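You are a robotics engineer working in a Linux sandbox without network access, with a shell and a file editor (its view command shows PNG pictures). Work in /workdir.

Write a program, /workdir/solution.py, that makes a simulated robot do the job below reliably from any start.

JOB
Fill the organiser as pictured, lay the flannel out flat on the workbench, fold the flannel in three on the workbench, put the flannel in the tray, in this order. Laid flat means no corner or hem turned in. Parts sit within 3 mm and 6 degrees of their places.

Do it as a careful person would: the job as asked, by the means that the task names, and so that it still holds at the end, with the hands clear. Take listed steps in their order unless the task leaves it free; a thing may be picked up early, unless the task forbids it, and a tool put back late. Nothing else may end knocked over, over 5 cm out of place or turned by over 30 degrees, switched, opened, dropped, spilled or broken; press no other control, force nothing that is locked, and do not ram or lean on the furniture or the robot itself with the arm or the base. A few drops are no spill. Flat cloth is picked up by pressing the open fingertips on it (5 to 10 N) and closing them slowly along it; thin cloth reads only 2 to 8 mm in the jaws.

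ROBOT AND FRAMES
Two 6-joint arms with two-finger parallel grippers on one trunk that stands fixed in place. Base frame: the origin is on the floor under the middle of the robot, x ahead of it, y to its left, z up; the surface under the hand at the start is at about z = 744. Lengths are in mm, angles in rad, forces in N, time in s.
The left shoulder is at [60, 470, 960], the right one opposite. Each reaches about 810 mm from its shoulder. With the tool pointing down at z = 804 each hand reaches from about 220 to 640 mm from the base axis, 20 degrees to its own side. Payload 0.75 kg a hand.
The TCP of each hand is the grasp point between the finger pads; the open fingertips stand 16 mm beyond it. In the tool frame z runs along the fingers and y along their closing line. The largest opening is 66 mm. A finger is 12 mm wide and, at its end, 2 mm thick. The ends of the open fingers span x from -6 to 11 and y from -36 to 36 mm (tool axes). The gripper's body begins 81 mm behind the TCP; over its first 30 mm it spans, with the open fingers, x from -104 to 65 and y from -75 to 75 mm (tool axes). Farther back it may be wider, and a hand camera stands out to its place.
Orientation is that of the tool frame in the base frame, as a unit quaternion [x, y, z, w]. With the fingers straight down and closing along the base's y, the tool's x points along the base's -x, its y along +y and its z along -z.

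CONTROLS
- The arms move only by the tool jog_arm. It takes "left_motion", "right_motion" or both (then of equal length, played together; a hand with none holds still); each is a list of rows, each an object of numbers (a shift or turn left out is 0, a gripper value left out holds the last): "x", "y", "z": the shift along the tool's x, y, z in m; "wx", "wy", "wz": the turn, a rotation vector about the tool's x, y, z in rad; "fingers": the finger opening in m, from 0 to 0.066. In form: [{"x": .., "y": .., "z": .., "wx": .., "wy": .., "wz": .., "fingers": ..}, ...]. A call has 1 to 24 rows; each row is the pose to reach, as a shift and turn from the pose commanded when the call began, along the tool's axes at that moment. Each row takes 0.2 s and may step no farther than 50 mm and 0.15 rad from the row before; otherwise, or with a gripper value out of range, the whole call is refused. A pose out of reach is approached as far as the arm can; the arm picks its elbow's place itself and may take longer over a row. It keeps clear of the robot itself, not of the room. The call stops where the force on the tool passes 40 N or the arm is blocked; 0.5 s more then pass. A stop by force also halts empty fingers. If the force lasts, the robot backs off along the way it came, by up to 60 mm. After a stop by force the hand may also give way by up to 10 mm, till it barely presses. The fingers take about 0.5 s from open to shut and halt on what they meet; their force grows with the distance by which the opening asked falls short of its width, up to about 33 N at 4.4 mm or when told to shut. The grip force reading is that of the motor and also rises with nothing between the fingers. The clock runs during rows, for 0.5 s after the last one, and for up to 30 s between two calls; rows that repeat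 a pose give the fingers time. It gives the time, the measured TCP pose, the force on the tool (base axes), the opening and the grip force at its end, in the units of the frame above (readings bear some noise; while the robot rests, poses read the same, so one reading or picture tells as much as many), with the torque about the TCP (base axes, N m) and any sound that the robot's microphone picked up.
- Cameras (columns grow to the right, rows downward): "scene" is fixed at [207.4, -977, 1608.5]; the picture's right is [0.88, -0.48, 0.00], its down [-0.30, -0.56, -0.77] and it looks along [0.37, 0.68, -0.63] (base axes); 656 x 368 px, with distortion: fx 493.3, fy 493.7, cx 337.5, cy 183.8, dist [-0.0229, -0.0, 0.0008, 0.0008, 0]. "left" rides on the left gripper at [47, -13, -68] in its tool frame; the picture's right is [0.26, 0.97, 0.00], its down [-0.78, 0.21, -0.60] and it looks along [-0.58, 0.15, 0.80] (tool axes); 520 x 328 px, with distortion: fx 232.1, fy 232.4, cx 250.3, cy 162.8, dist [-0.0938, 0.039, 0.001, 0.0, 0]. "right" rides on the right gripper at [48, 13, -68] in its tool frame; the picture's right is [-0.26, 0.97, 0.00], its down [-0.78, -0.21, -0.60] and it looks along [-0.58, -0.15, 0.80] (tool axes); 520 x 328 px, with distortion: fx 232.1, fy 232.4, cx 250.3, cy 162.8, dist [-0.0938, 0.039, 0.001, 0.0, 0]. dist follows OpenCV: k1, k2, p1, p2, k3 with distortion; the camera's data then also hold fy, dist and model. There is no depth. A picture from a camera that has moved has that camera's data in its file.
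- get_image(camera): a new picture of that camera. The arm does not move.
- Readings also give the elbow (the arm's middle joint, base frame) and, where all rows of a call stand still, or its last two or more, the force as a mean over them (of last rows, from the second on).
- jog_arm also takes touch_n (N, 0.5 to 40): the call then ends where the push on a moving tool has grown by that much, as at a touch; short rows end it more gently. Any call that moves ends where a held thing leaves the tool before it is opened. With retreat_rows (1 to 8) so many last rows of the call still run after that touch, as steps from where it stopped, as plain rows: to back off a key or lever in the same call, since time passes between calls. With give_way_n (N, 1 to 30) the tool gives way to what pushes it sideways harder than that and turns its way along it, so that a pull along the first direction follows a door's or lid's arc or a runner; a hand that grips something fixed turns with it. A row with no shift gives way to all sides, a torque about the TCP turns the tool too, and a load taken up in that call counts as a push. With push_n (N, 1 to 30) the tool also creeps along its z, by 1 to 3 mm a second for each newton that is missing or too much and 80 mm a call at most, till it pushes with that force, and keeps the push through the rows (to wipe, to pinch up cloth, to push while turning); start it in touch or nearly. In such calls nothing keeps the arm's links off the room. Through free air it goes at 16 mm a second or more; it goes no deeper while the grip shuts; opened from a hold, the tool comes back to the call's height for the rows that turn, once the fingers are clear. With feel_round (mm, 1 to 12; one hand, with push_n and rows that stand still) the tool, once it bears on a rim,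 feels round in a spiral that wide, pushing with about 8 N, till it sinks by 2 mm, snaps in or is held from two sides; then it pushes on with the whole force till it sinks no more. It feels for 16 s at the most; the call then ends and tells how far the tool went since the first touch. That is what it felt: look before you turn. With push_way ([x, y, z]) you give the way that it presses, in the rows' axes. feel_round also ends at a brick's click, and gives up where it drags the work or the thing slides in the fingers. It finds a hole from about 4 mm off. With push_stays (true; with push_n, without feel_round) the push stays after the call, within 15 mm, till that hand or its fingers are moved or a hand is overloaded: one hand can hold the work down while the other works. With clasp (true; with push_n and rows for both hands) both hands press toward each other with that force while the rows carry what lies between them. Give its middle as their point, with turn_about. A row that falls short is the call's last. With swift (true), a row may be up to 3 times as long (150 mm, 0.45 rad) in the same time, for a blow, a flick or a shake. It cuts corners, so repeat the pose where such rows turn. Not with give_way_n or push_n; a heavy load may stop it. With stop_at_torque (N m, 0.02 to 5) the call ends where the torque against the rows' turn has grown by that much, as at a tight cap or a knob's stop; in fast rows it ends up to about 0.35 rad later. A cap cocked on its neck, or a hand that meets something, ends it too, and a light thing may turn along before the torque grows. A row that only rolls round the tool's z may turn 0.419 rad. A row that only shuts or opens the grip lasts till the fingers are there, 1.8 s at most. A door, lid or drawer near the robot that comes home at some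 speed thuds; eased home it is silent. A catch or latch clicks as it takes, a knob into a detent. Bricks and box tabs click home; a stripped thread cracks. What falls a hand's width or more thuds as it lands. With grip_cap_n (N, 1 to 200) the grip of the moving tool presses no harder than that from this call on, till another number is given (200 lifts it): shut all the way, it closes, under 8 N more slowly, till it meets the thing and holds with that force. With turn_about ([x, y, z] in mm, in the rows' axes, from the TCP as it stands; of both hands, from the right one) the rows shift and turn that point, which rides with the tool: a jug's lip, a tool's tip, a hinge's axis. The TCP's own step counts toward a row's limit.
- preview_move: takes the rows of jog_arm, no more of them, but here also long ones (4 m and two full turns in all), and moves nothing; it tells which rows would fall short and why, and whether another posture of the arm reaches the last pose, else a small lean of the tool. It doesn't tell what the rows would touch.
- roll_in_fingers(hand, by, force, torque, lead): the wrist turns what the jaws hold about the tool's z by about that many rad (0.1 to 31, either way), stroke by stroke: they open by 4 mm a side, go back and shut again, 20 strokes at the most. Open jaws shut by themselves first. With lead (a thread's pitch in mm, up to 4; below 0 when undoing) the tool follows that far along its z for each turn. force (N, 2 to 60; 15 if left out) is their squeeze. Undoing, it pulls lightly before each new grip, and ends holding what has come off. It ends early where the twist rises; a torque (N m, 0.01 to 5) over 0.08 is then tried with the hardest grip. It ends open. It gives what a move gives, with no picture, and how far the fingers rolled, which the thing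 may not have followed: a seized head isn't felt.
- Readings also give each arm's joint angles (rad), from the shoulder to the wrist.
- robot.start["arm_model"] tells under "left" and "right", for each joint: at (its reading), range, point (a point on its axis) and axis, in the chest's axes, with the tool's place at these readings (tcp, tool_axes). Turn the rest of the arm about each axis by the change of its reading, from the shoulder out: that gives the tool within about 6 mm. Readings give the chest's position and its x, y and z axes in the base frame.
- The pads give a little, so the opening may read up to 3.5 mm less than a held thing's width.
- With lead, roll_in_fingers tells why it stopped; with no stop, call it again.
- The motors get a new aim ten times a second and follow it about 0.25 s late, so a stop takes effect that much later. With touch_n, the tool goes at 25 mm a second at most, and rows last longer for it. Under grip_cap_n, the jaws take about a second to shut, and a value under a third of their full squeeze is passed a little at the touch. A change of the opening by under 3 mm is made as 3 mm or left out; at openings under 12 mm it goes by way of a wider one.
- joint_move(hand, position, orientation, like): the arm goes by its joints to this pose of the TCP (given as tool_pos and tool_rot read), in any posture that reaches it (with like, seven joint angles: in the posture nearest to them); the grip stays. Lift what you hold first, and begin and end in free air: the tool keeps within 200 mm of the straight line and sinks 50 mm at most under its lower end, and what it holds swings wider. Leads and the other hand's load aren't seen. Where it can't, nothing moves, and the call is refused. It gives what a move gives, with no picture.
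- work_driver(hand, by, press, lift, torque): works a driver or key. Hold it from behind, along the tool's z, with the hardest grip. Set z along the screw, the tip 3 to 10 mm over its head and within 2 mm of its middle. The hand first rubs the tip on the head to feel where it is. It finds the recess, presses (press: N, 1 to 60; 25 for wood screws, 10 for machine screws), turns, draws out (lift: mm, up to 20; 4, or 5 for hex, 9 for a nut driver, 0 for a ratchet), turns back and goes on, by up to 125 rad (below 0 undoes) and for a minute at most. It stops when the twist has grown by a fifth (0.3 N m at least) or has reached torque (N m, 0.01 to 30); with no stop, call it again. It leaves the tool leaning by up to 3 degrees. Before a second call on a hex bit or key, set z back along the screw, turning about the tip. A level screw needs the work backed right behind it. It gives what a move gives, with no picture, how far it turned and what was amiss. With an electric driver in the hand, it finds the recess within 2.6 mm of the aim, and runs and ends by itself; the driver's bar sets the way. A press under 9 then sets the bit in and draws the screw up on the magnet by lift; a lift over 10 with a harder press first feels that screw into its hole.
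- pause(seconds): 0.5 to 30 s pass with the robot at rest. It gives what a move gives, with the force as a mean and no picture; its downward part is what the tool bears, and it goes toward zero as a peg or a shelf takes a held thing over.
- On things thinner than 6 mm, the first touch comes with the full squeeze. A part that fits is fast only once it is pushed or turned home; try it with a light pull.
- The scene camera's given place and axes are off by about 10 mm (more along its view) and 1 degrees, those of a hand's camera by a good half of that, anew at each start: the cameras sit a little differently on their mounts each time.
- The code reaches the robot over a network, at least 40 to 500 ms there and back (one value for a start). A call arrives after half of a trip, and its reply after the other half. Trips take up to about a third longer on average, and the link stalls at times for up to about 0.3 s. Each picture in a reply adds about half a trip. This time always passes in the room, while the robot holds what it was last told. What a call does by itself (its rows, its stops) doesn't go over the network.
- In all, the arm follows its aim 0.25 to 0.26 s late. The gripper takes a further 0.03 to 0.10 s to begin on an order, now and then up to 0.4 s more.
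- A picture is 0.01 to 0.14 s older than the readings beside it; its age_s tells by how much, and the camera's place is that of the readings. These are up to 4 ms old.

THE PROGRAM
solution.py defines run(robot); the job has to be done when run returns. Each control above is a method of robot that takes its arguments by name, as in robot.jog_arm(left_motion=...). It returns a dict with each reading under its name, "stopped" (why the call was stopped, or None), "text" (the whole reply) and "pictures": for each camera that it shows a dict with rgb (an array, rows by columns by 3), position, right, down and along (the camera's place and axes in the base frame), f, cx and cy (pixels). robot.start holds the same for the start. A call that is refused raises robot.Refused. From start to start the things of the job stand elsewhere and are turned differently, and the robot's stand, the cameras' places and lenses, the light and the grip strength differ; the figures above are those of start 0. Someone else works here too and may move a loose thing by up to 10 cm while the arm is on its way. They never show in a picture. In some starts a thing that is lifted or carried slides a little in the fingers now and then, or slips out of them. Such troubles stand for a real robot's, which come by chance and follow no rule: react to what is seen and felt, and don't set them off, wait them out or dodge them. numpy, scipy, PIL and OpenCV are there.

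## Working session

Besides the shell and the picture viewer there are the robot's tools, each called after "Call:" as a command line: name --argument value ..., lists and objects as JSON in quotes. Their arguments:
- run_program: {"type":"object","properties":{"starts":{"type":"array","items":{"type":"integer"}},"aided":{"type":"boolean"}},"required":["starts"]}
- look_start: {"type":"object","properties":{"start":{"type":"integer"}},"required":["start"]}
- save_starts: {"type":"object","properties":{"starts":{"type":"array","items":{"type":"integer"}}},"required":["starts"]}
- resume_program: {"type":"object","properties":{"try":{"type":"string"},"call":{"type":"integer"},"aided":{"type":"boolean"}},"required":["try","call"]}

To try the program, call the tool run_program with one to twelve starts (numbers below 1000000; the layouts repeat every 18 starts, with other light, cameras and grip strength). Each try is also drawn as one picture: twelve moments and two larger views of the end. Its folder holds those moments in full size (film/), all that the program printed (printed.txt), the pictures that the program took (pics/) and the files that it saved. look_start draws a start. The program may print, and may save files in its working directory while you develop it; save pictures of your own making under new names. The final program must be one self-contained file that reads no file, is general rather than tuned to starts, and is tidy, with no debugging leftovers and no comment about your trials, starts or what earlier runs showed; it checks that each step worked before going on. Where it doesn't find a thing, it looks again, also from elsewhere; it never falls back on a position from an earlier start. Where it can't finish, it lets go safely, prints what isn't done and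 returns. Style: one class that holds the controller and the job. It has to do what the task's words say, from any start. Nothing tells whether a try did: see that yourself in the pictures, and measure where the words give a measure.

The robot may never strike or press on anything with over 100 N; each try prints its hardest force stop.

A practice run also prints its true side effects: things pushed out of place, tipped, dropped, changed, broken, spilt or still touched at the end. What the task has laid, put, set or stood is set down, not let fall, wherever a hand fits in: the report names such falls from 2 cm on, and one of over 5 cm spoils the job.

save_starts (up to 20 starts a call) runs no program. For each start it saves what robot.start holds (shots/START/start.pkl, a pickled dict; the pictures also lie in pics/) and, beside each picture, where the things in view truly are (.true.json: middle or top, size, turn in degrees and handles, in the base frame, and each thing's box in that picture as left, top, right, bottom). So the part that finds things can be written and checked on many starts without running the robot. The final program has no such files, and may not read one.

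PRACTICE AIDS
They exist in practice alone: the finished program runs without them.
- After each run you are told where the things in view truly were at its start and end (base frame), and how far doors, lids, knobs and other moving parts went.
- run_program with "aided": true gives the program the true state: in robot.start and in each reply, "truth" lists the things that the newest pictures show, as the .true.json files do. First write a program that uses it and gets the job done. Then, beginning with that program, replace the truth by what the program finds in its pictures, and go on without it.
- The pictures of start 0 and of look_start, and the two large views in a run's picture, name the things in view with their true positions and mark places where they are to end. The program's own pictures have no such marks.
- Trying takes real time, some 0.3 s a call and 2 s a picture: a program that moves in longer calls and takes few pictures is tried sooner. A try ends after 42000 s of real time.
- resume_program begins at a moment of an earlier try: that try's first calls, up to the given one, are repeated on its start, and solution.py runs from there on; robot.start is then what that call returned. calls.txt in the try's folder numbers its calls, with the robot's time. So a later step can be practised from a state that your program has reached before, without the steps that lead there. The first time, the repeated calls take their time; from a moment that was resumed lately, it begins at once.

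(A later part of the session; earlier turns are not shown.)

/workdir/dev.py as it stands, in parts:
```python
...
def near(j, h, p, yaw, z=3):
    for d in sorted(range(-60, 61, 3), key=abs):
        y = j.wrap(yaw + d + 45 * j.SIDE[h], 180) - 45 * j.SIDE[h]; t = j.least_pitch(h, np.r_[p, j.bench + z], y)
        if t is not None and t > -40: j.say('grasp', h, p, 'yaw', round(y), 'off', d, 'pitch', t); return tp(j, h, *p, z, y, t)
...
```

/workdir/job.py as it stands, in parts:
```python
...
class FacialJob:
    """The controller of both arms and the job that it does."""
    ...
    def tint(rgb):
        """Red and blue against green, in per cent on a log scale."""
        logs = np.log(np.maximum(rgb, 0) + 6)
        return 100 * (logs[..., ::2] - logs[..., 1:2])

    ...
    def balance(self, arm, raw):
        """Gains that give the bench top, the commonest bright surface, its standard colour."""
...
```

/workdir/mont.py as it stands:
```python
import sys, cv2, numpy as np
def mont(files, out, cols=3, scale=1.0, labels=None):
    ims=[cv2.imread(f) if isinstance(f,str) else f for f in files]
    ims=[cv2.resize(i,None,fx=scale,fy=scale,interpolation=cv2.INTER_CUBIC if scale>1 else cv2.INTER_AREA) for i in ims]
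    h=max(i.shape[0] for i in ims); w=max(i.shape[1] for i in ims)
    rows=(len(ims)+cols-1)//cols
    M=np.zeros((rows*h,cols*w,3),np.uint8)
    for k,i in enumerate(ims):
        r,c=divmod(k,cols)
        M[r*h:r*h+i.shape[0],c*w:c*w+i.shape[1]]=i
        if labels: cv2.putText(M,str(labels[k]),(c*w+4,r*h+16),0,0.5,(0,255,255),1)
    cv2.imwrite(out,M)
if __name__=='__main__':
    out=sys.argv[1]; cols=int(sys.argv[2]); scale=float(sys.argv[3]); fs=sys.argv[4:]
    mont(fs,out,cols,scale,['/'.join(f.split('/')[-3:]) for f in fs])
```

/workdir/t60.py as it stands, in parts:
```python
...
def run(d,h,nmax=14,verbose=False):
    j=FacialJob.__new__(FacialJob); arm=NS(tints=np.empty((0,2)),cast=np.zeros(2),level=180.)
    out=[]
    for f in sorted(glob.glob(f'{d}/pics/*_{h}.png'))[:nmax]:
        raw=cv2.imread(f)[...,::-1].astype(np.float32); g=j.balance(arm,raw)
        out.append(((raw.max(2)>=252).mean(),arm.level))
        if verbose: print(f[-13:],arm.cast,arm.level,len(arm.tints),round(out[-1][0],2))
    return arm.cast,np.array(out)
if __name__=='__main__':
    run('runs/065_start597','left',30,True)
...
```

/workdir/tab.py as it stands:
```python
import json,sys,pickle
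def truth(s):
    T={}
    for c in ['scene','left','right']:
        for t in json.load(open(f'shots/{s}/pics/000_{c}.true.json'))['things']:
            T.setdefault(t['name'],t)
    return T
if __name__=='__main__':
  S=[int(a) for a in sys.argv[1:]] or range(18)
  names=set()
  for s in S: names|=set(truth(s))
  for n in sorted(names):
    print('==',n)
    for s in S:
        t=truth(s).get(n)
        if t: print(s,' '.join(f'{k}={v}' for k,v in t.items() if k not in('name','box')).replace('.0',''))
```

View /workdir/tmp/fl.png

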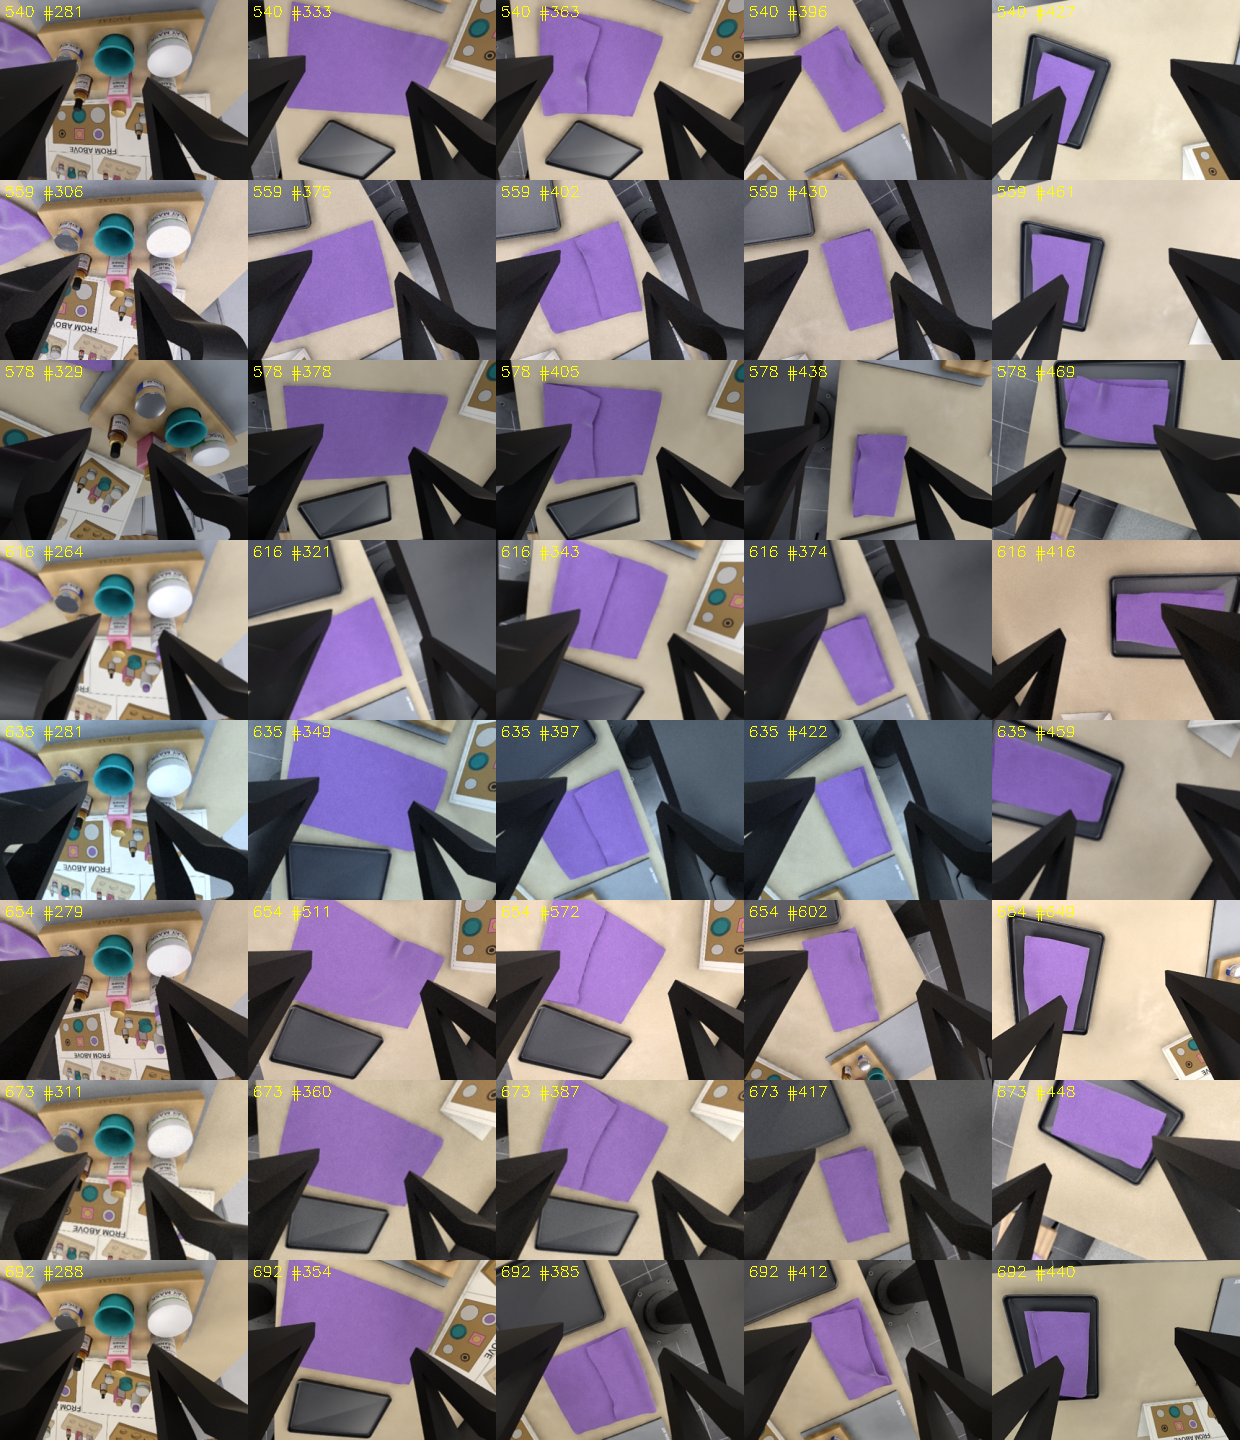

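Call:
save_starts --starts '[1000,1001,1002,1003,1004,1005,1006,1007,1008,1009,1010,1011,1012,1013,1014,1015,1016,1017,1018,1019]'

```text
shots/1000: start.pkl, pics/000_scene.true.json, pics/000_right.true.json, pics/000_left.true.json
shots/1001: start.pkl, pics/000_scene.true.json, pics/000_right.true.json, pics/000_left.true.json
shots/1002: start.pkl, pics/000_scene.true.json, pics/000_right.true.json, pics/000_left.true.json
shots/1003: start.pkl, pics/000_scene.true.json, pics/000_right.true.json, pics/000_left.true.json
shots/1004: start.pkl, pics/000_scene.true.json, pics/000_right.true.json, pics/000_left.true.json
shots/1005: start.pkl, pics/000_scene.true.json, pics/000_right.true.json, pics/000_left.true.json
shots/1006: start.pkl, pics/000_scene.true.json, pics/000_right.true.json, pics/000_left.true.json
shots/1007: start.pkl, pics/000_scene.true.json, pics/000_right.true.json, pics/000_left.true.json
shots/1008: start.pkl, pics/000_scene.true.json, pics/000_right.true.json, pics/000_left.true.json
shots/1009: start.pkl, pics/000_scene.true.json, pics/000_right.true.json, pics/000_left.true.json
shots/1010: start.pkl, pics/000_scene.true.json, pics/000_right.true.json, pics/000_left.true.json
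shots/1011: start.pkl, pics/000_scene.true.json, pics/000_right.true.json, pics/000_left.true.json
shots/1012: start.pkl, pics/000_scene.true.json, pics/000_right.true.json, pics/000_left.true.json
shots/1013: start.pkl, pics/000_scene.true.json, pics/000_right.true.json, pics/000_left.true.json
shots/1014: start.pkl, pics/000_scene.true.json, pics/000_right.true.json, pics/000_left.true.json
shots/1015: start.pkl, pics/000_scene.true.json, pics/000_right.true.json, pics/000_left.true.json
shots/1016: start.pkl, pics/000_scene.true.json, pics/000_right.true.json, pics/000_left.true.json
shots/1017: start.pkl, pics/000_scene.true.json, pics/000_right.true.json, pics/000_left.true.json
shots/1018: start.pkl, pics/000_scene.true.json, pics/000_right.true.json, pics/000_left.true.json
shots/1019: start.pkl, pics/000_scene.true.json, pics/000_right.true.json, pics/000_left.true.json
```

```bash
cd /workdir; ls shots | tr '\n' ' '; ls shots/1000 shots/1000/pics; du -sh shots/1000; df -h . | tail -1
```

```text
0 1 10 1000 1001 1002 1003 1004 1005 1006 1007 1008 1009 1010 1011 1012 1013 1014 1015 1016 1017 1018 1019 11 12 13 14 15 16 17 2 3 4 5 6 7 8 9 shots/1000:
pics
start.pkl

shots/1000/pics:
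000_left.json
000_left.png
000_left.true.json
000_right.json
000_right.png
000_right.true.json
000_scene.json
000_scene.png
000_scene.true.json
2.6M	shots/1000
/dev/vda        252G   12G   70G  15% /
```

Call:
save_starts --starts '[1020,1021,1022,1023,1024,1025,1026,1027,1028,1029,1030,1031,1032,1033,1034,1035,1036,1037,1038,1039]'

```text
shots/1020: start.pkl, pics/000_scene.true.json, pics/000_right.true.json, pics/000_left.true.json
shots/1021: start.pkl, pics/000_scene.true.json, pics/000_right.true.json, pics/000_left.true.json
shots/1022: start.pkl, pics/000_scene.true.json, pics/000_right.true.json, pics/000_left.true.json
shots/1023: start.pkl, pics/000_scene.true.json, pics/000_right.true.json, pics/000_left.true.json
shots/1024: start.pkl, pics/000_scene.true.json, pics/000_right.true.json, pics/000_left.true.json
shots/1025: start.pkl, pics/000_scene.true.json, pics/000_right.true.json, pics/000_left.true.json
shots/1026: start.pkl, pics/000_scene.true.json, pics/000_right.true.json, pics/000_left.true.json
shots/1027: start.pkl, pics/000_scene.true.json, pics/000_right.true.json, pics/000_left.true.json
shots/1028: start.pkl, pics/000_scene.true.json, pics/000_right.true.json, pics/000_left.true.json
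shots/1029: start.pkl, pics/000_scene.true.json, pics/000_right.true.json, pics/000_left.true.json
shots/1030: start.pkl, pics/000_scene.true.json, pics/000_right.true.json, pics/000_left.true.json
shots/1031: start.pkl, pics/000_scene.true.json, pics/000_right.true.json, pics/000_left.true.json
shots/1032: start.pkl, pics/000_scene.true.json, pics/000_right.true.json, pics/000_left.true.json
shots/1033: start.pkl, pics/000_scene.true.json, pics/000_right.true.json, pics/000_left.true.json
shots/1034: start.pkl, pics/000_scene.true.json, pics/000_right.true.json, pics/000_left.true.json
shots/1035: start.pkl, pics/000_scene.true.json, pics/000_right.true.json, pics/000_left.true.json
shots/1036: start.pkl, pics/000_scene.true.json, pics/000_right.true.json, pics/000_left.true.json
shots/1037: start.pkl, pics/000_scene.true.json, pics/000_right.true.json, pics/000_left.true.json
shots/1038: start.pkl, pics/000_scene.true.json, pics/000_right.true.json, pics/000_left.true.json
shots/1039: start.pkl, pics/000_scene.true.json, pics/000_right.true.json, pics/000_left.true.json
```

Call:
save_starts --starts '[1040,1041,1042,1043,1044,1045,1046,1047,1048,1049,1050,1051,1052,1053,1054,1055,1056,1057,1058,1059]'

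```text
shots/1040: start.pkl, pics/000_scene.true.json, pics/000_right.true.json, pics/000_left.true.json
shots/1041: start.pkl, pics/000_scene.true.json, pics/000_right.true.json, pics/000_left.true.json
shots/1042: start.pkl, pics/000_scene.true.json, pics/000_right.true.json, pics/000_left.true.json
shots/1043: start.pkl, pics/000_scene.true.json, pics/000_right.true.json, pics/000_left.true.json
shots/1044: start.pkl, pics/000_scene.true.json, pics/000_right.true.json, pics/000_left.true.json
shots/1045: start.pkl, pics/000_scene.true.json, pics/000_right.true.json, pics/000_left.true.json
shots/1046: start.pkl, pics/000_scene.true.json, pics/000_right.true.json, pics/000_left.true.json
shots/1047: start.pkl, pics/000_scene.true.json, pics/000_right.true.json, pics/000_left.true.json
shots/1048: start.pkl, pics/000_scene.true.json, pics/000_right.true.json, pics/000_left.true.json
shots/1049: start.pkl, pics/000_scene.true.json, pics/000_right.true.json, pics/000_left.true.json
shots/1050: start.pkl, pics/000_scene.true.json, pics/000_right.true.json, pics/000_left.true.json
shots/1051: start.pkl, pics/000_scene.true.json, pics/000_right.true.json, pics/000_left.true.json
shots/1052: start.pkl, pics/000_scene.true.json, pics/000_right.true.json, pics/000_left.true.json
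shots/1053: start.pkl, pics/000_scene.true.json, pics/000_right.true.json, pics/000_left.true.json
shots/1054: start.pkl, pics/000_scene.true.json, pics/000_right.true.json, pics/000_left.true.json
shots/1055: start.pkl, pics/000_scene.true.json, pics/000_right.true.json, pics/000_left.true.json
shots/1056: start.pkl, pics/000_scene.true.json, pics/000_right.true.json, pics/000_left.true.json
shots/1057: start.pkl, pics/000_scene.true.json, pics/000_right.true.json, pics/000_left.true.json
shots/1058: start.pkl, pics/000_scene.true.json, pics/000_right.true.json, pics/000_left.true.json
shots/1059: start.pkl, pics/000_scene.true.json, pics/000_right.true.json, pics/000_left.true.json
```

Call:
save_starts --starts '[1060,1061,1062,1063,1064,1065,1066,1067,1068,1069,1070,1071,1072,1073,1074,1075,1076,1077,1078,1079]'

```text
shots/1060: start.pkl, pics/000_scene.true.json, pics/000_right.true.json, pics/000_left.true.json
shots/1061: start.pkl, pics/000_scene.true.json, pics/000_right.true.json, pics/000_left.true.json
shots/1062: start.pkl, pics/000_scene.true.json, pics/000_right.true.json, pics/000_left.true.json
shots/1063: start.pkl, pics/000_scene.true.json, pics/000_right.true.json, pics/000_left.true.json
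shots/1064: start.pkl, pics/000_scene.true.json, pics/000_right.true.json, pics/000_left.true.json
shots/1065: start.pkl, pics/000_scene.true.json, pics/000_right.true.json, pics/000_left.true.json
shots/1066: start.pkl, pics/000_scene.true.json, pics/000_right.true.json, pics/000_left.true.json
shots/1067: start.pkl, pics/000_scene.true.json, pics/000_right.true.json, pics/000_left.true.json
shots/1068: start.pkl, pics/000_scene.true.json, pics/000_right.true.json, pics/000_left.true.json
shots/1069: start.pkl, pics/000_scene.true.json, pics/000_right.true.json, pics/000_left.true.json
shots/1070: start.pkl, pics/000_scene.true.json, pics/000_right.true.json, pics/000_left.true.json
shots/1071: start.pkl, pics/000_scene.true.json, pics/000_right.true.json, pics/000_left.true.json
shots/1072: start.pkl, pics/000_scene.true.json, pics/000_right.true.json, pics/000_left.true.json
shots/1073: start.pkl, pics/000_scene.true.json, pics/000_right.true.json, pics/000_left.true.json
shots/1074: start.pkl, pics/000_scene.true.json, pics/000_right.true.json, pics/000_left.true.json
shots/1075: start.pkl, pics/000_scene.true.json, pics/000_right.true.json, pics/000_left.true.json
shots/1076: start.pkl, pics/000_scene.true.json, pics/000_right.true.json, pics/000_left.true.json
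shots/1077: start.pkl, pics/000_scene.true.json, pics/000_right.true.json, pics/000_left.true.json
shots/1078: start.pkl, pics/000_scene.true.json, pics/000_right.true.json, pics/000_left.true.json
shots/1079: start.pkl, pics/000_scene.true.json, pics/000_right.true.json, pics/000_left.true.json
```

Call:
save_starts --starts '[1080,1081,1082,1083,1084,1085,1086,1087,1088,1089,1090,1091,1092,1093,1094,1095,1096,1097,1098,1099]'

```text
shots/1080: start.pkl, pics/000_scene.true.json, pics/000_right.true.json, pics/000_left.true.json
shots/1081: start.pkl, pics/000_scene.true.json, pics/000_right.true.json, pics/000_left.true.json
shots/1082: start.pkl, pics/000_scene.true.json, pics/000_right.true.json, pics/000_left.true.json
shots/1083: start.pkl, pics/000_scene.true.json, pics/000_right.true.json, pics/000_left.true.json
shots/1084: start.pkl, pics/000_scene.true.json, pics/000_right.true.json, pics/000_left.true.json
shots/1085: start.pkl, pics/000_scene.true.json, pics/000_right.true.json, pics/000_left.true.json
shots/1086: start.pkl, pics/000_scene.true.json, pics/000_right.true.json, pics/000_left.true.json
shots/1087: start.pkl, pics/000_scene.true.json, pics/000_right.true.json, pics/000_left.true.json
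shots/1088: start.pkl, pics/000_scene.true.json, pics/000_right.true.json, pics/000_left.true.json
shots/1089: start.pkl, pics/000_scene.true.json, pics/000_right.true.json, pics/000_left.true.json
shots/1090: start.pkl, pics/000_scene.true.json, pics/000_right.true.json, pics/000_left.true.json
shots/1091: start.pkl, pics/000_scene.true.json, pics/000_right.true.json, pics/000_left.true.json
shots/1092: start.pkl, pics/000_scene.true.json, pics/000_right.true.json, pics/000_left.true.json
shots/1093: start.pkl, pics/000_scene.true.json, pics/000_right.true.json, pics/000_left.true.json
shots/1094: start.pkl, pics/000_scene.true.json, pics/000_right.true.json, pics/000_left.true.json
shots/1095: start.pkl, pics/000_scene.true.json, pics/000_right.true.json, pics/000_left.true.json
shots/1096: start.pkl, pics/000_scene.true.json, pics/000_right.true.json, pics/000_left.true.json
shots/1097: start.pkl, pics/000_scene.true.json, pics/000_right.true.json, pics/000_left.true.json
shots/1098: start.pkl, pics/000_scene.true.json, pics/000_right.true.json, pics/000_left.true.json
shots/1099: start.pkl, pics/000_scene.true.json, pics/000_right.true.json, pics/000_left.true.json
```

Call:
save_starts --starts '[1100,1101,1102,1103,1104,1105,1106,1107,1108,1109,1110,1111,1112,1113,1114,1115,1116,1117,1118,1119]'

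```text
shots/1100: start.pkl, pics/000_scene.true.json, pics/000_right.true.json, pics/000_left.true.json
shots/1101: start.pkl, pics/000_scene.true.json, pics/000_right.true.json, pics/000_left.true.json
shots/1102: start.pkl, pics/000_scene.true.json, pics/000_right.true.json, pics/000_left.true.json
shots/1103: start.pkl, pics/000_scene.true.json, pics/000_right.true.json, pics/000_left.true.json
shots/1104: start.pkl, pics/000_scene.true.json, pics/000_right.true.json, pics/000_left.true.json
shots/1105: start.pkl, pics/000_scene.true.json, pics/000_right.true.json, pics/000_left.true.json
shots/1106: start.pkl, pics/000_scene.true.json, pics/000_right.true.json, pics/000_left.true.json
shots/1107: start.pkl, pics/000_scene.true.json, pics/000_right.true.json, pics/000_left.true.json
shots/1108: start.pkl, pics/000_scene.true.json, pics/000_right.true.json, pics/000_left.true.json
shots/1109: start.pkl, pics/000_scene.true.json, pics/000_right.true.json, pics/000_left.true.json
shots/1110: start.pkl, pics/000_scene.true.json, pics/000_right.true.json, pics/000_left.true.json
shots/1111: start.pkl, pics/000_scene.true.json, pics/000_right.true.json, pics/000_left.true.json
shots/1112: start.pkl, pics/000_scene.true.json, pics/000_right.true.json, pics/000_left.true.json
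shots/1113: start.pkl, pics/000_scene.true.json, pics/000_right.true.json, pics/000_left.true.json
shots/1114: start.pkl, pics/000_scene.true.json, pics/000_right.true.json, pics/000_left.true.json
shots/1115: start.pkl, pics/000_scene.true.json, pics/000_right.true.json, pics/000_left.true.json
shots/1116: start.pkl, pics/000_scene.true.json, pics/000_right.true.json, pics/000_left.true.json
shots/1117: start.pkl, pics/000_scene.true.json, pics/000_right.true.json, pics/000_left.true.json
shots/1118: start.pkl, pics/000_scene.true.json, pics/000_right.true.json, pics/000_left.true.json
shots/1119: start.pkl, pics/000_scene.true.json, pics/000_right.true.json, pics/000_left.true.json
```

Call:
save_starts --starts '[1120,1121,1122,1123,1124,1125,1126,1127,1128,1129,1130,1131,1132,1133,1134,1135,1136,1137,1138,1139]'

```text
shots/1120: start.pkl, pics/000_scene.true.json, pics/000_right.true.json, pics/000_left.true.json
shots/1121: start.pkl, pics/000_scene.true.json, pics/000_right.true.json, pics/000_left.true.json
shots/1122: start.pkl, pics/000_scene.true.json, pics/000_right.true.json, pics/000_left.true.json
shots/1123: start.pkl, pics/000_scene.true.json, pics/000_right.true.json, pics/000_left.true.json
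shots/1124: start.pkl, pics/000_scene.true.json, pics/000_right.true.json, pics/000_left.true.json
shots/1125: start.pkl, pics/000_scene.true.json, pics/000_right.true.json, pics/000_left.true.json
shots/1126: start.pkl, pics/000_scene.true.json, pics/000_right.true.json, pics/000_left.true.json
shots/1127: start.pkl, pics/000_scene.true.json, pics/000_right.true.json, pics/000_left.true.json
shots/1128: start.pkl, pics/000_scene.true.json, pics/000_right.true.json, pics/000_left.true.json
shots/1129: start.pkl, pics/000_scene.true.json, pics/000_right.true.json, pics/000_left.true.json
shots/1130: start.pkl, pics/000_scene.true.json, pics/000_right.true.json, pics/000_left.true.json
shots/1131: start.pkl, pics/000_scene.true.json, pics/000_right.true.json, pics/000_left.true.json
shots/1132: start.pkl, pics/000_scene.true.json, pics/000_right.true.json, pics/000_left.true.json
shots/1133: start.pkl, pics/000_scene.true.json, pics/000_right.true.json, pics/000_left.true.json
shots/1134: start.pkl, pics/000_scene.true.json, pics/000_right.true.json, pics/000_left.true.json
shots/1135: start.pkl, pics/000_scene.true.json, pics/000_right.true.json, pics/000_left.true.json
shots/1136: start.pkl, pics/000_scene.true.json, pics/000_right.true.json, pics/000_left.true.json
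shots/1137: start.pkl, pics/000_scene.true.json, pics/000_right.true.json, pics/000_left.true.json
shots/1138: start.pkl, pics/000_scene.true.json, pics/000_right.true.json, pics/000_left.true.json
shots/1139: start.pkl, pics/000_scene.true.json, pics/000_right.true.json, pics/000_left.true.json
```

Call:
save_starts --starts '[1140,1141,1142,1143,1144,1145,1146,1147,1148,1149,1150,1151,1152,1153,1154,1155,1156,1157,1158,1159]'

```text
shots/1140: start.pkl, pics/000_scene.true.json, pics/000_right.true.json, pics/000_left.true.json
shots/1141: start.pkl, pics/000_scene.true.json, pics/000_right.true.json, pics/000_left.true.json
shots/1142: start.pkl, pics/000_scene.true.json, pics/000_right.true.json, pics/000_left.true.json
shots/1143: start.pkl, pics/000_scene.true.json, pics/000_right.true.json, pics/000_left.true.json
shots/1144: start.pkl, pics/000_scene.true.json, pics/000_right.true.json, pics/000_left.true.json
shots/1145: start.pkl, pics/000_scene.true.json, pics/000_right.true.json, pics/000_left.true.json
shots/1146: start.pkl, pics/000_scene.true.json, pics/000_right.true.json, pics/000_left.true.json
shots/1147: start.pkl, pics/000_scene.true.json, pics/000_right.true.json, pics/000_left.true.json
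shots/1148: start.pkl, pics/000_scene.true.json, pics/000_right.true.json, pics/000_left.true.json
shots/1149: start.pkl, pics/000_scene.true.json, pics/000_right.true.json, pics/000_left.true.json
shots/1150: start.pkl, pics/000_scene.true.json, pics/000_right.true.json, pics/000_left.true.json
shots/1151: start.pkl, pics/000_scene.true.json, pics/000_right.true.json, pics/000_left.true.json
shots/1152: start.pkl, pics/000_scene.true.json, pics/000_right.true.json, pics/000_left.true.json
shots/1153: start.pkl, pics/000_scene.true.json, pics/000_right.true.json, pics/000_left.true.json
shots/1154: start.pkl, pics/000_scene.true.json, pics/000_right.true.json, pics/000_left.true.json
shots/1155: start.pkl, pics/000_scene.true.json, pics/000_right.true.json, pics/000_left.true.json
shots/1156: start.pkl, pics/000_scene.true.json, pics/000_right.true.json, pics/000_left.true.json
shots/1157: start.pkl, pics/000_scene.true.json, pics/000_right.true.json, pics/000_left.true.json
shots/1158: start.pkl, pics/000_scene.true.json, pics/000_right.true.json, pics/000_left.true.json
shots/1159: start.pkl, pics/000_scene.true.json, pics/000_right.true.json, pics/000_left.true.json
```

```bash
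cd /workdir && cat > t61.py <<'E'
"""camera statistics of saved starts -> tmp/cams.pkl"""
from off import *
import glob,os,json
j=FacialJob.__new__(FacialJob)
R={}
for d in glob.glob('shots/*')+glob.glob('runs/054*')+glob.glob('runs/06[45]*'):
    s=int(d.split('/')[-1].split('start')[-1])
    for h in ('left','right'):
        raw=cv2.imread(f'{d}/pics/000_{h}.png')[...,::-1].astype(np.float32)
        arm=NS(tints=np.empty((0,2)),cast=np.zeros(2),level=180.); j.balance(arm,raw)
        g=raw.mean(2); hp=np.abs(g-cv2.GaussianBlur(g,(0,0),1.5)); ok=(g>90)&(raw.max(2)<245)
        gr=lambda a:np.hypot(cv2.Sobel(a,-1,1,0),cv2.Sobel(a,-1,0,1))
        g0,g1=gr(g),gr(cv2.GaussianBlur(g,(0,0),2)); sharp=np.percentile(g0,99.5)/np.percentile(g1,99.5)
        R[s,h]=(round((raw.max(2)>=252).mean(),2),round(arm.level),*arm.cast.round(1),round(np.median(hp[ok]),2),round(sharp,2))
pickle.dump(R,open('tmp/cams.pkl','wb'))
for h in ('left','right'):
    K=[k for k in R if k[1]==h]; print(h,len(K))
    for name,c,sg in [('clip',0,-1),('dark',1,1),('red',2,-1),('-red',2,1),('blue',3,-1),('-blue',3,1),('noise',4,-1),('blur',5,1)]:
        print(' ',name,'median',np.median([R[k][c] for k in K]).round(2),*[f'{k[0]}:{R[k][c]:.3g}' for k in sorted(K,key=lambda k:sg*R[k][c])[:9]])
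E
python3 t61.py
```

```text
left 205
  clip median 0.0 1079:0.48 597:0.36 1067:0.23 1138:0.13 427:0.12 3:0.1 1145:0.09 294:0.09 1117:0.08
  dark median 184.0 1010:120 1098:134 1064:137 1082:140 1137:142 6:147 389:148 1046:151 1065:151
  red median 0.8 1054:8.8 1120:7.9 1029:7.9 1015:6.7 1023:6.6 1103:6.3 1044:6.2 237:5.8 1073:5.7
  -red median 0.8 635:-11.2 1005:-10.7 427:-7.9 3:-7.3 1020:-7 1095:-6.7 1131:-6.5 10:-6 1063:-5.3
  blue median 0.2 1139:12.6 597:11.5 635:9.8 3:8 1118:6.5 1131:6.2 1059:6.2 1005:6.1 1157:5.9
  -blue median 0.2 1044:-8.5 1033:-7.4 1084:-6.8 1079:-6.1 484:-6 1140:-5.7 1120:-5.7 1073:-5.5 1138:-5.1
  noise median 1.26 597:2.46 1121:2.31 1128:2.15 1067:2.15 1079:2.15 1017:2.12 11:2.11 1138:2.09 1103:2.06
  blur median 2.21 1011:1.71 1077:1.74 1085:1.76 1068:1.76 1139:1.76 1054:1.76 313:1.76 1147:1.77 1099:1.77
right 205
  clip median 0.0 1138:0.4 2:0.4 1043:0.22 1089:0.17 237:0.07 427:0.06 370:0.06 1095:0.05 1149:0.05
  dark median 184.0 1046:141 1:146 1124:147 1120:148 1125:149 1048:150 1006:152 1078:153 1037:154
  red median 0.4 446:12.3 503:10.7 1065:9.9 1086:9.8 1047:7.5 1061:7 1073:6.7 1051:6 1079:6
  -red median 0.4 1001:-6.5 1128:-5.5 1099:-5.3 1060:-4.8 1063:-4.6 1035:-4.5 12:-4.5 9:-4.1 3:-4
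  blue median 0.1 1137:6.9 1112:6 1001:5.5 1030:5.3 9:5.3 1059:5 1118:5 1145:4.9 3:4.8
  -blue median 0.1 1065:-8.4 1120:-6.2 1073:-6 503:-6 313:-5.6 1064:-5.5 1072:-5.3 1084:-5.3 597:-5.1
  noise median 0.96 2:1.88 1131:1.82 1138:1.81 1133:1.74 313:1.72 1031:1.69 1130:1.66 1094:1.66 1014:1.65
  blur median 2.16 503:1.7 17:1.73 1082:1.73 1057:1.75 1097:1.76 1102:1.76 635:1.76 1083:1.78 1025:1.78
```

```bash
cd /workdir; python3 - <<'E'
from off import *
F=[('1079','left'),('1067','left'),('1138','left'),('1138','right'),('2','right'),('1043','right'),('1010','left'),('1139','left'),('1011','left')]
mont([cv2.imread(f'shots/{s}/pics/000_{h}.png') for s,h in F],'tmp/a.png',3,0.8,[s+h for s,h in F])
# tone curve: bench tint against green level
import glob
for d in ['runs/065_start597','runs/064_start427','runs/054_start294']:
    P=np.concatenate([cv2.resize(cv2.imread(f)[...,::-1].astype(np.float32),None,fx=.125,fy=.125,interpolation=cv2.INTER_AREA).reshape(-1,3) for f in sorted(glob.glob(d+'/pics/*left.png'))[:60]])
    T=FacialJob.tint(P); print(d)
    for lo in (100,140,170,190,205,215,225,235,245):
        m=(P[:,2]>=lo)&(P[:,2]<lo+10+20*(lo<170)); H,xe,ye=np.histogram2d(*T[m].T,bins=[np.arange(-20.5,25),np.arange(-30.5,20)]); H=cv2.GaussianBlur(H,(0,0),.8); s=f'  b {lo}:'
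        for k in range(3):
            a,b=np.unravel_index(H.argmax(),H.shape); c=np.array([a-20,b-30]); near=m&(norm(T-c,axis=1)<2); s+=f' {np.median(T[near],0)}x{near.sum()} {np.median(P[near],0).round().astype(int)};'; H[max(a-4,0):a+5,max(b-4,0):b+5]=0
        print(s)
E
```

```text
runs/065_start597
  b 100: [ 5.  -5.7]x4666 [129 122 115]; [ 4.6 -1.6]x2308 [130 124 122]; [ 13.2 -21.8]x165 [170 148 117];
  b 140: [ 4.7 -2.9]x5216 [165 157 153]; [ 12.3 -21. ]x952 [225 199 160]; [ 5.5 -7. ]x966 [176 167 155];
  b 170: [ 4.8 -3.9]x1184 [191 182 175]; [ 11.2 -20.1]x841 [243 216 176]; [  9.  -14.9]x238 [224 205 175];
  b 190: [  5.2 -19.4]x2998 [254 240 197]; [ 2.9 -2.4]x1092 [206 200 195]; [  8.9 -18.3]x570 [254 232 192];
  b 205: [  0.2 -18. ]x6621 [254 254 210]; [ 2.7 -2.4]x1227 [221 215 210]; [ 4.3 -6.7]x328 [236 226 210];
  b 215: [  0.  -14.1]x6550 [254 254 220]; [ 2.8 -2.7]x1368 [233 226 220]; [ 3.7 -7.7]x363 [247 238 220];
  b 225: [  0.  -10.7]x2956 [254 254 228]; [ 2.9 -3.1]x1369 [245 237 230]; [ 7.5 -0. ]x30 [248 229 229];
  b 235: [ 0.1 -4.9]x1921 [254 254 240]; [ 0.7 -1. ]x289 [246 244 241]; [17.2 18.9]x33 [237 198 240];
  b 245: [ 0.  -0.1]x5545 [254 254 254]; [ 0.  -3.2]x194 [254 254 246]; [17.2 19.1]x36 [246 207 252];
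runs/064_start427
  b 100: [-10.8   6.7]x3161 [ 95 107 115]; [-8.7  3.1]x1166 [101 111 114]; [  9.9 -29. ]x812 [173 156 115];
  b 140: [-9.6  7.9]x4781 [128 141 153]; [  7.1 -26.1]x1941 [223 207 158]; [ -1.1 -11.1]x850 [177 179 159];
  b 170: [-10.    6.9]x1298 [147 163 175]; [  6.6 -24.2]x779 [240 224 175]; [ -1.3 -11. ]x640 [194 197 176];
  b 190: [-1.8 -9.8]x2116 [213 217 196]; [-11.1   7.2]x1453 [162 181 195]; [  4.9 -20.3]x559 [253 240 195];
  b 205: [-1.7 -9.3]x4239 [228 232 210]; [-11.   7.]x2526 [175 196 210]; [-6.9  0.7]x258 [194 208 210];
  b 215: [-1.6 -9. ]x5824 [237 241 220]; [-10.9   6.9]x2798 [184 205 220]; [-6.1 -0.1]x334 [208 221 220];
  b 225: [-1.2 -8.7]x5319 [248 251 229]; [-10.8   6.7]x2443 [192 215 230]; [-6.6 -0.2]x526 [216 231 230];
  b 235: [-0.  -6.4]x2336 [255 255 238]; [-9.3  6. ]x1731 [204 226 240]; [-6.5 -0.2]x658 [225 241 240];
  b 245: [-0.1 -0. ]x3020 [254 255 255]; [-9.2  5.8]x1893 [215 236 250]; [-5. -0.]x1593 [240 254 254];
runs/054_start294
  b 100: [-4.8  1.9]x3741 [108 114 117]; [-5.1  6.1]x1247 [107 113 120]; [  4.  -15.3]x686 [146 140 119];
  b 140: [-4.9  4.7]x4020 [138 145 152]; [  3.7 -14.5]x2294 [193 186 160]; [ 11.9 -29.7]x2133 [234 207 152];
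  b 170: [  3.3 -13.8]x1859 [210 203 176]; [-6.2  4. ]x1466 [158 168 175]; [ 10.1 -25.9]x452 [252 227 174];
  b 190: [  3.  -12.8]x4074 [230 223 195]; [-6.4  4. ]x1975 [176 188 195]; [-0.8 -4.9]x196 [203 205 195];
  b 205: [  2.9 -12.1]x5150 [246 238 210]; [-6.3  3.9]x2404 [189 202 210]; [-1.1 -3.9]x251 [217 219 210];
  b 215: [  2.3 -11.9]x3752 [254 248 219]; [-6.2  3.9]x1809 [198 211 219]; [-1.3 -4. ]x335 [227 230 221];
  b 225: [  0.  -10.8]x1467 [254 254 227]; [-4.1  2.4]x978 [216 225 230]; [-1.3 -3.8]x412 [236 239 230];
  b 235: [-4.1  2.4]x1377 [225 235 240]; [-1.1 -3.8]x417 [248 250 241]; [-0. -0.]x167 [241 241 241];
  b 245: [-0. -0.]x4297 [254 254 254]; [-4.1  2.2]x1842 [235 245 251]; [ 6.2 17.8]x16 [223 209 253];
```

View /workdir/tmp/a.png

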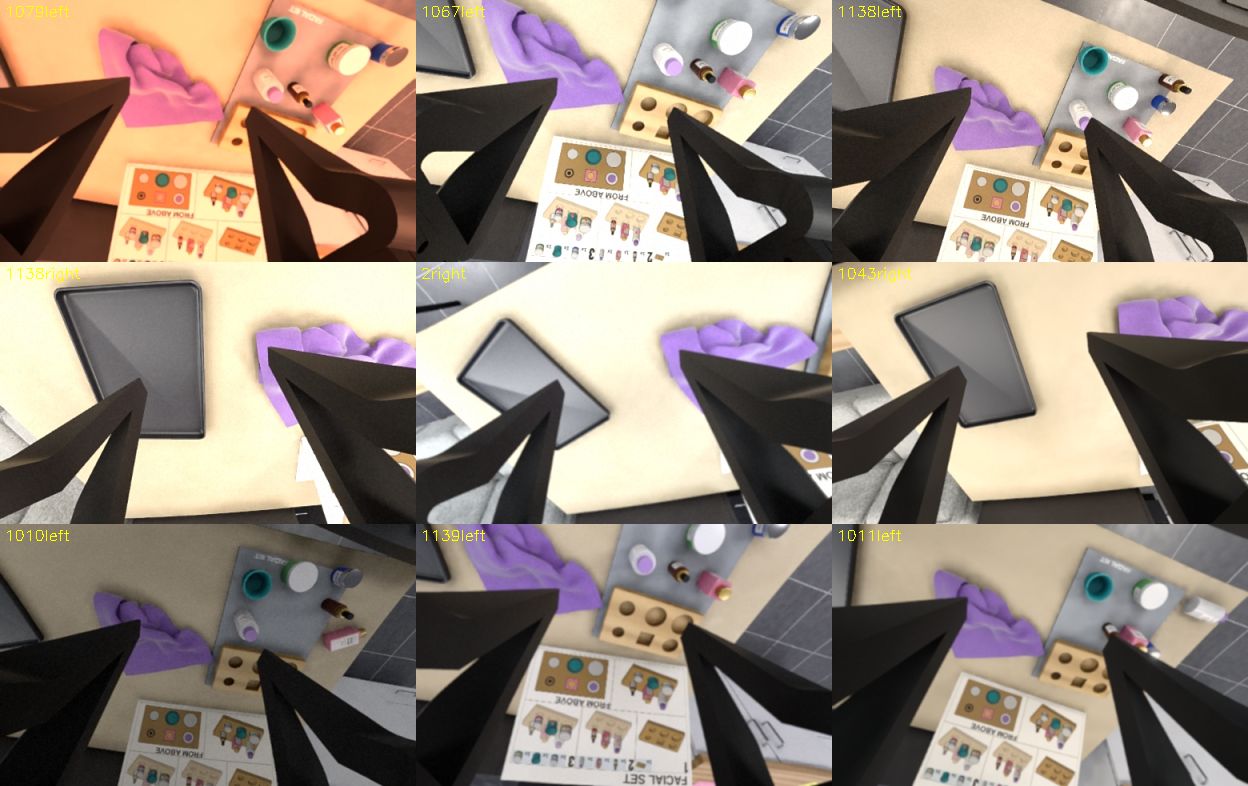

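```bash
cd /workdir && cat > t62.py <<'E'
from off import *
import glob
j=FacialJob.__new__(FacialJob)
def patches(f):
    raw=cv2.imread(f)[...,::-1].astype(np.float32)
    sm=lambda a:cv2.resize(a,None,fx=.125,fy=.125,interpolation=cv2.INTER_AREA)
    return sm(raw).reshape(-1,3)
if __name__=='__main__':
  R={}
  for d in glob.glob('shots/*'):
    for h in ('left','right','scene'):
        P=patches(f'{d}/pics/000_{h}.png'); ok=(P.max(1)<246)&(P[:,1]>50)
        R[d[6:],h]=np.r_[np.median(j.tint(P[ok]),0),np.percentile(P[:,1],75),np.percentile(P[:,1],5)]
  for h in ('left','right','scene'):
    K=[k for k in R if k[1]==h]; A=np.array([R[k] for k in K]); m=np.median(A,0); print(h,m)
    print('  cast',*[f'{K[i][0]}:{(A[i]-m)[:2].round().astype(int)}' for i in np.argsort(-norm((A-m)[:,:2],axis=1))[:9]])
    print('  level',np.sort(A[:,2])[[0,1,2,3,4,-5,-4,-3,-2,-1]].round(),'black',np.sort(A[:,3])[[0,1,2,-3,-2,-1]])
  # pooled tint histogram of balanced survey pictures
  ims=[]
  for h in ('left','right'):
    H=0
    for d in sorted(glob.glob('runs/054*')+glob.glob('runs/064*')):
        arm=NS(tints=np.empty((0,2)),cast=np.zeros(2),level=180.); fs=sorted(glob.glob(f'{d}/pics/*_{h}.png'))[:8]
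        for f in fs: j.balance(arm,cv2.imread(f)[...,::-1].astype(np.float32))
        P=np.concatenate([patches(f) for f in fs]); ok=(P.max(1)<246)&(P[:,1]>60); T=j.tint(P[ok])-arm.cast
        H=H+np.histogram2d(*T.T,bins=[np.arange(-40.5,60),np.arange(-70.5,90)])[0]
    G=cv2.GaussianBlur(H,(0,0),1); pk=np.argwhere((G==cv2.dilate(G,np.ones((7,7))))&(G>G.max()/150)); print(h,[(int(a-40),int(b-70),round(G[a,b])) for a,b in pk])
    ims.append(cv2.applyColorMap(cv2.resize((np.log(1+H)/np.log(1+H.max())*255).astype(np.uint8),None,fx=3,fy=3,interpolation=0),cv2.COLORMAP_TURBO))
  cv2.imwrite('tmp/a.png',np.hstack(ims))
E
python3 t62.py; grep -n 'view.grey\|\.rgb\|\.red\|\.blue\|"bench"\|"paper"\|"white"' src/[4-9]*.py | cut -c1-190
```

```text
left [  6.4  -6.1 178.2  17. ]
  cast 1079:[ 39 -19] 1044:[  5 -11] 1005:[-11   3] 1029:[ 7 -9] 1124:[-8  6] 1062:[ 5 -9] 4:[-6  8] 1003:[ 4 -9] 1073:[ 5 -8]
  level [118. 128. 135. 137. 138. 219. 219. 220. 222. 227.] black [ 7.2  8.6  8.6 30.5 31.5 32.1]
right [  6.2 -12.8 179.5  17.6]
  cast 1036:[-24  17] 3:[-5 16] 1134:[-3 15] 2:[-4 14] 1065:[10 -9] 1138:[-1 11] 1086:[ 9 -6] 1089:[4 9] 1001:[-7  6]
  level [141. 142. 143. 144. 145. 222. 224. 227. 250. 253.] black [ 8.1  9.2  9.4 33.3 34.9 35.4]
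scene [ -0.7   1.9 157.   26.6]
  cast 1087:[13 -7] 1136:[-8 11] 1112:[-11   8] 8:[  7 -10] 1:[-11   4] 1037:[ 7 -9] 1060:[-8  7] 1006:[-6  9] 11:[-8  6]
  level [112. 122. 125. 126. 126. 194. 195. 198. 200. 216.] black [15.3 16.  16.4 46.8 57.3 57.7]
left [(-2, 3, 3330), (1, -4, 1986), (6, -14, 6501), (15, -30, 877), (25, 50, 231)]
right [(-2, 3, 2661), (6, -14, 11953), (14, -19, 169), (26, 52, 283)]
src/40_calib.py:59:        warmth = view.red - view.blue
src/40_calib.py:61:            margins = [(warmth - 33) / 6, (-view.blue - 18) / 4]
src/40_calib.py:63:            margins = [(6 - warmth) / 6, (20 - view.blue) / 5, (12 - np.abs(view.red + 3)) / 4, (view.grey - 85) / 15,
src/40_calib.py:64:                       (185 - view.grey) / 10]
src/40_calib.py:66:            margins = [np.maximum((8 - warmth) / 6, (70 - view.grey) / 10), (25 - view.blue) / 5,
src/40_calib.py:67:                       (150 - view.grey) / 15]
src/40_calib.py:98:        light = np.log(cv2.GaussianBlur(view.grey, (0, 0), 1.5) + 15)
src/40_calib.py:101:        camera, information, count, _ = self.fit_edges(view, view.grey, view.framed.astype(np.float32), guess,
src/40_calib.py:118:            fit = self.fit_edges(view, view.grey, wood, camera, holes, (6, 4, 3, 2, 2))
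src/40_calib.py:120:            fit = self.fit_edges(view, view.grey, view.clear, camera, outline, (4, 3, 2, 2))
src/40_calib.py:209:            before = -painted if colour == "bench" else self.paint(views, "bench", points)
src/40_calib.py:220:        foot = self.find_border(views, "paper", self.landmark("organiser") @ self.frame((150, 0, -31)), 2 * half_y)
src/45_clear.py:34:        distances = [points[:, 2] - self.bench + 1e3 * ("bench" in ignore)]
src/50_parts.py:6:        "cleanser": {"white": [(0, 17.8), (1.5, 19), (66, 19), (70, 15)],
src/50_parts.py:11:        "clay pot": {"green": [(0, 24), (1.5, 25), (33, 25)], "white": [(33, 25.5), (45, 25.5), (46, 24.5)]},
src/50_parts.py:19:    COLOURS = {"white": ((-400, 400), (-8, 7), (95, 300)), "black": ((-400, 400), (-30, 45), (-50, 80)),
src/50_parts.py:24:               "bench": ((-84, -50), (10.5, 26), (100, 235)), "paper": ((-400, 400), (-10, 10.5), (140, 300))}
src/50_parts.py:34:            return np.zeros_like(view.grey)
src/50_parts.py:38:            angle = middle + self.wrap(np.degrees(np.arctan2(view.blue, view.red)) - middle)
src/50_parts.py:40:                       for channel, (low, high) in zip((angle, np.hypot(view.red, view.blue), view.grey), ranges)]
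src/50_parts.py:77:        covers = [colour for colour in self.SHAPES[name] if colour != "mirror"] + ["white"] * (name in self.LABELS)
src/50_parts.py:85:                facing *= weight * (0.3 if colour == "white" else 1)
src/50_parts.py:118:        colour, rings = next(item for item in self.SHAPES[name].items() if item[0] != "white")
src/50_parts.py:194:                yield "white", clear, edge[0], self.across(view, inv(pose) @ view.camera, *edge)[1]
src/50_parts.py:206:            rgb, hue, usable = (self.sample(image, lines) for image in (view.rgb, self.hue(view, colour), clear))
src/50_parts.py:257:            seen, pattern, matt = np.log(self.sample(view.rgb, pixels).min(-1) + 20), model, 1
src/50_parts.py:258:            if colour == "white":
src/50_parts.py:263:                tint = np.hypot(self.sample(view.red, pixels), self.sample(view.blue, pixels))
src/60_fill.py:177:        space = np.min([self.distances(spots + [0, 0, z], [name, "bench", "board"]) for z in (12, 40)], axis=0)
src/60_fill.py:252:            camera, _, count, share = self.fit_edges(view, view.grey, clear, guess, rims, reaches, spread)
src/70_seecloth.py:37:            shade = np.log(cv2.GaussianBlur(view.grey, (0, 0), 1.0) + 10)
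src/70_seecloth.py:158:            edge = self.find_border(from_above, "bench", self.on_bench(230, 50), 600)
src/70_seecloth.py:169:        return np.mean(self.paint(views, "bench", self.grid(self.landmark("tray"), (140, 95), 5)) > 0) > 0.03
src/80_cloth.py:28:                    and self.clearance(pose, 50, ["bench", *ignore]) > 2):
src/80_cloth.py:123:                    room = min(self.clearance(pose, ignore=["bench"]) for pose in poses)
src/80_cloth.py:206:        return self.reaches(hand, pose) and self.clearance(pose, self.LOOSE, ["bench"]) > 3
src/80_cloth.py:294:            return next((pose for pose in poses if self.clearance(pose, 54, ["bench"]) > 4), poses[-1])
src/85_tray.py:37:        gape, ignore = (self.SCOOP + 7, ["bench", "tray"]) if self.at_tray(self.cloth) else (self.SCOOP + 12, ["bench"])
```

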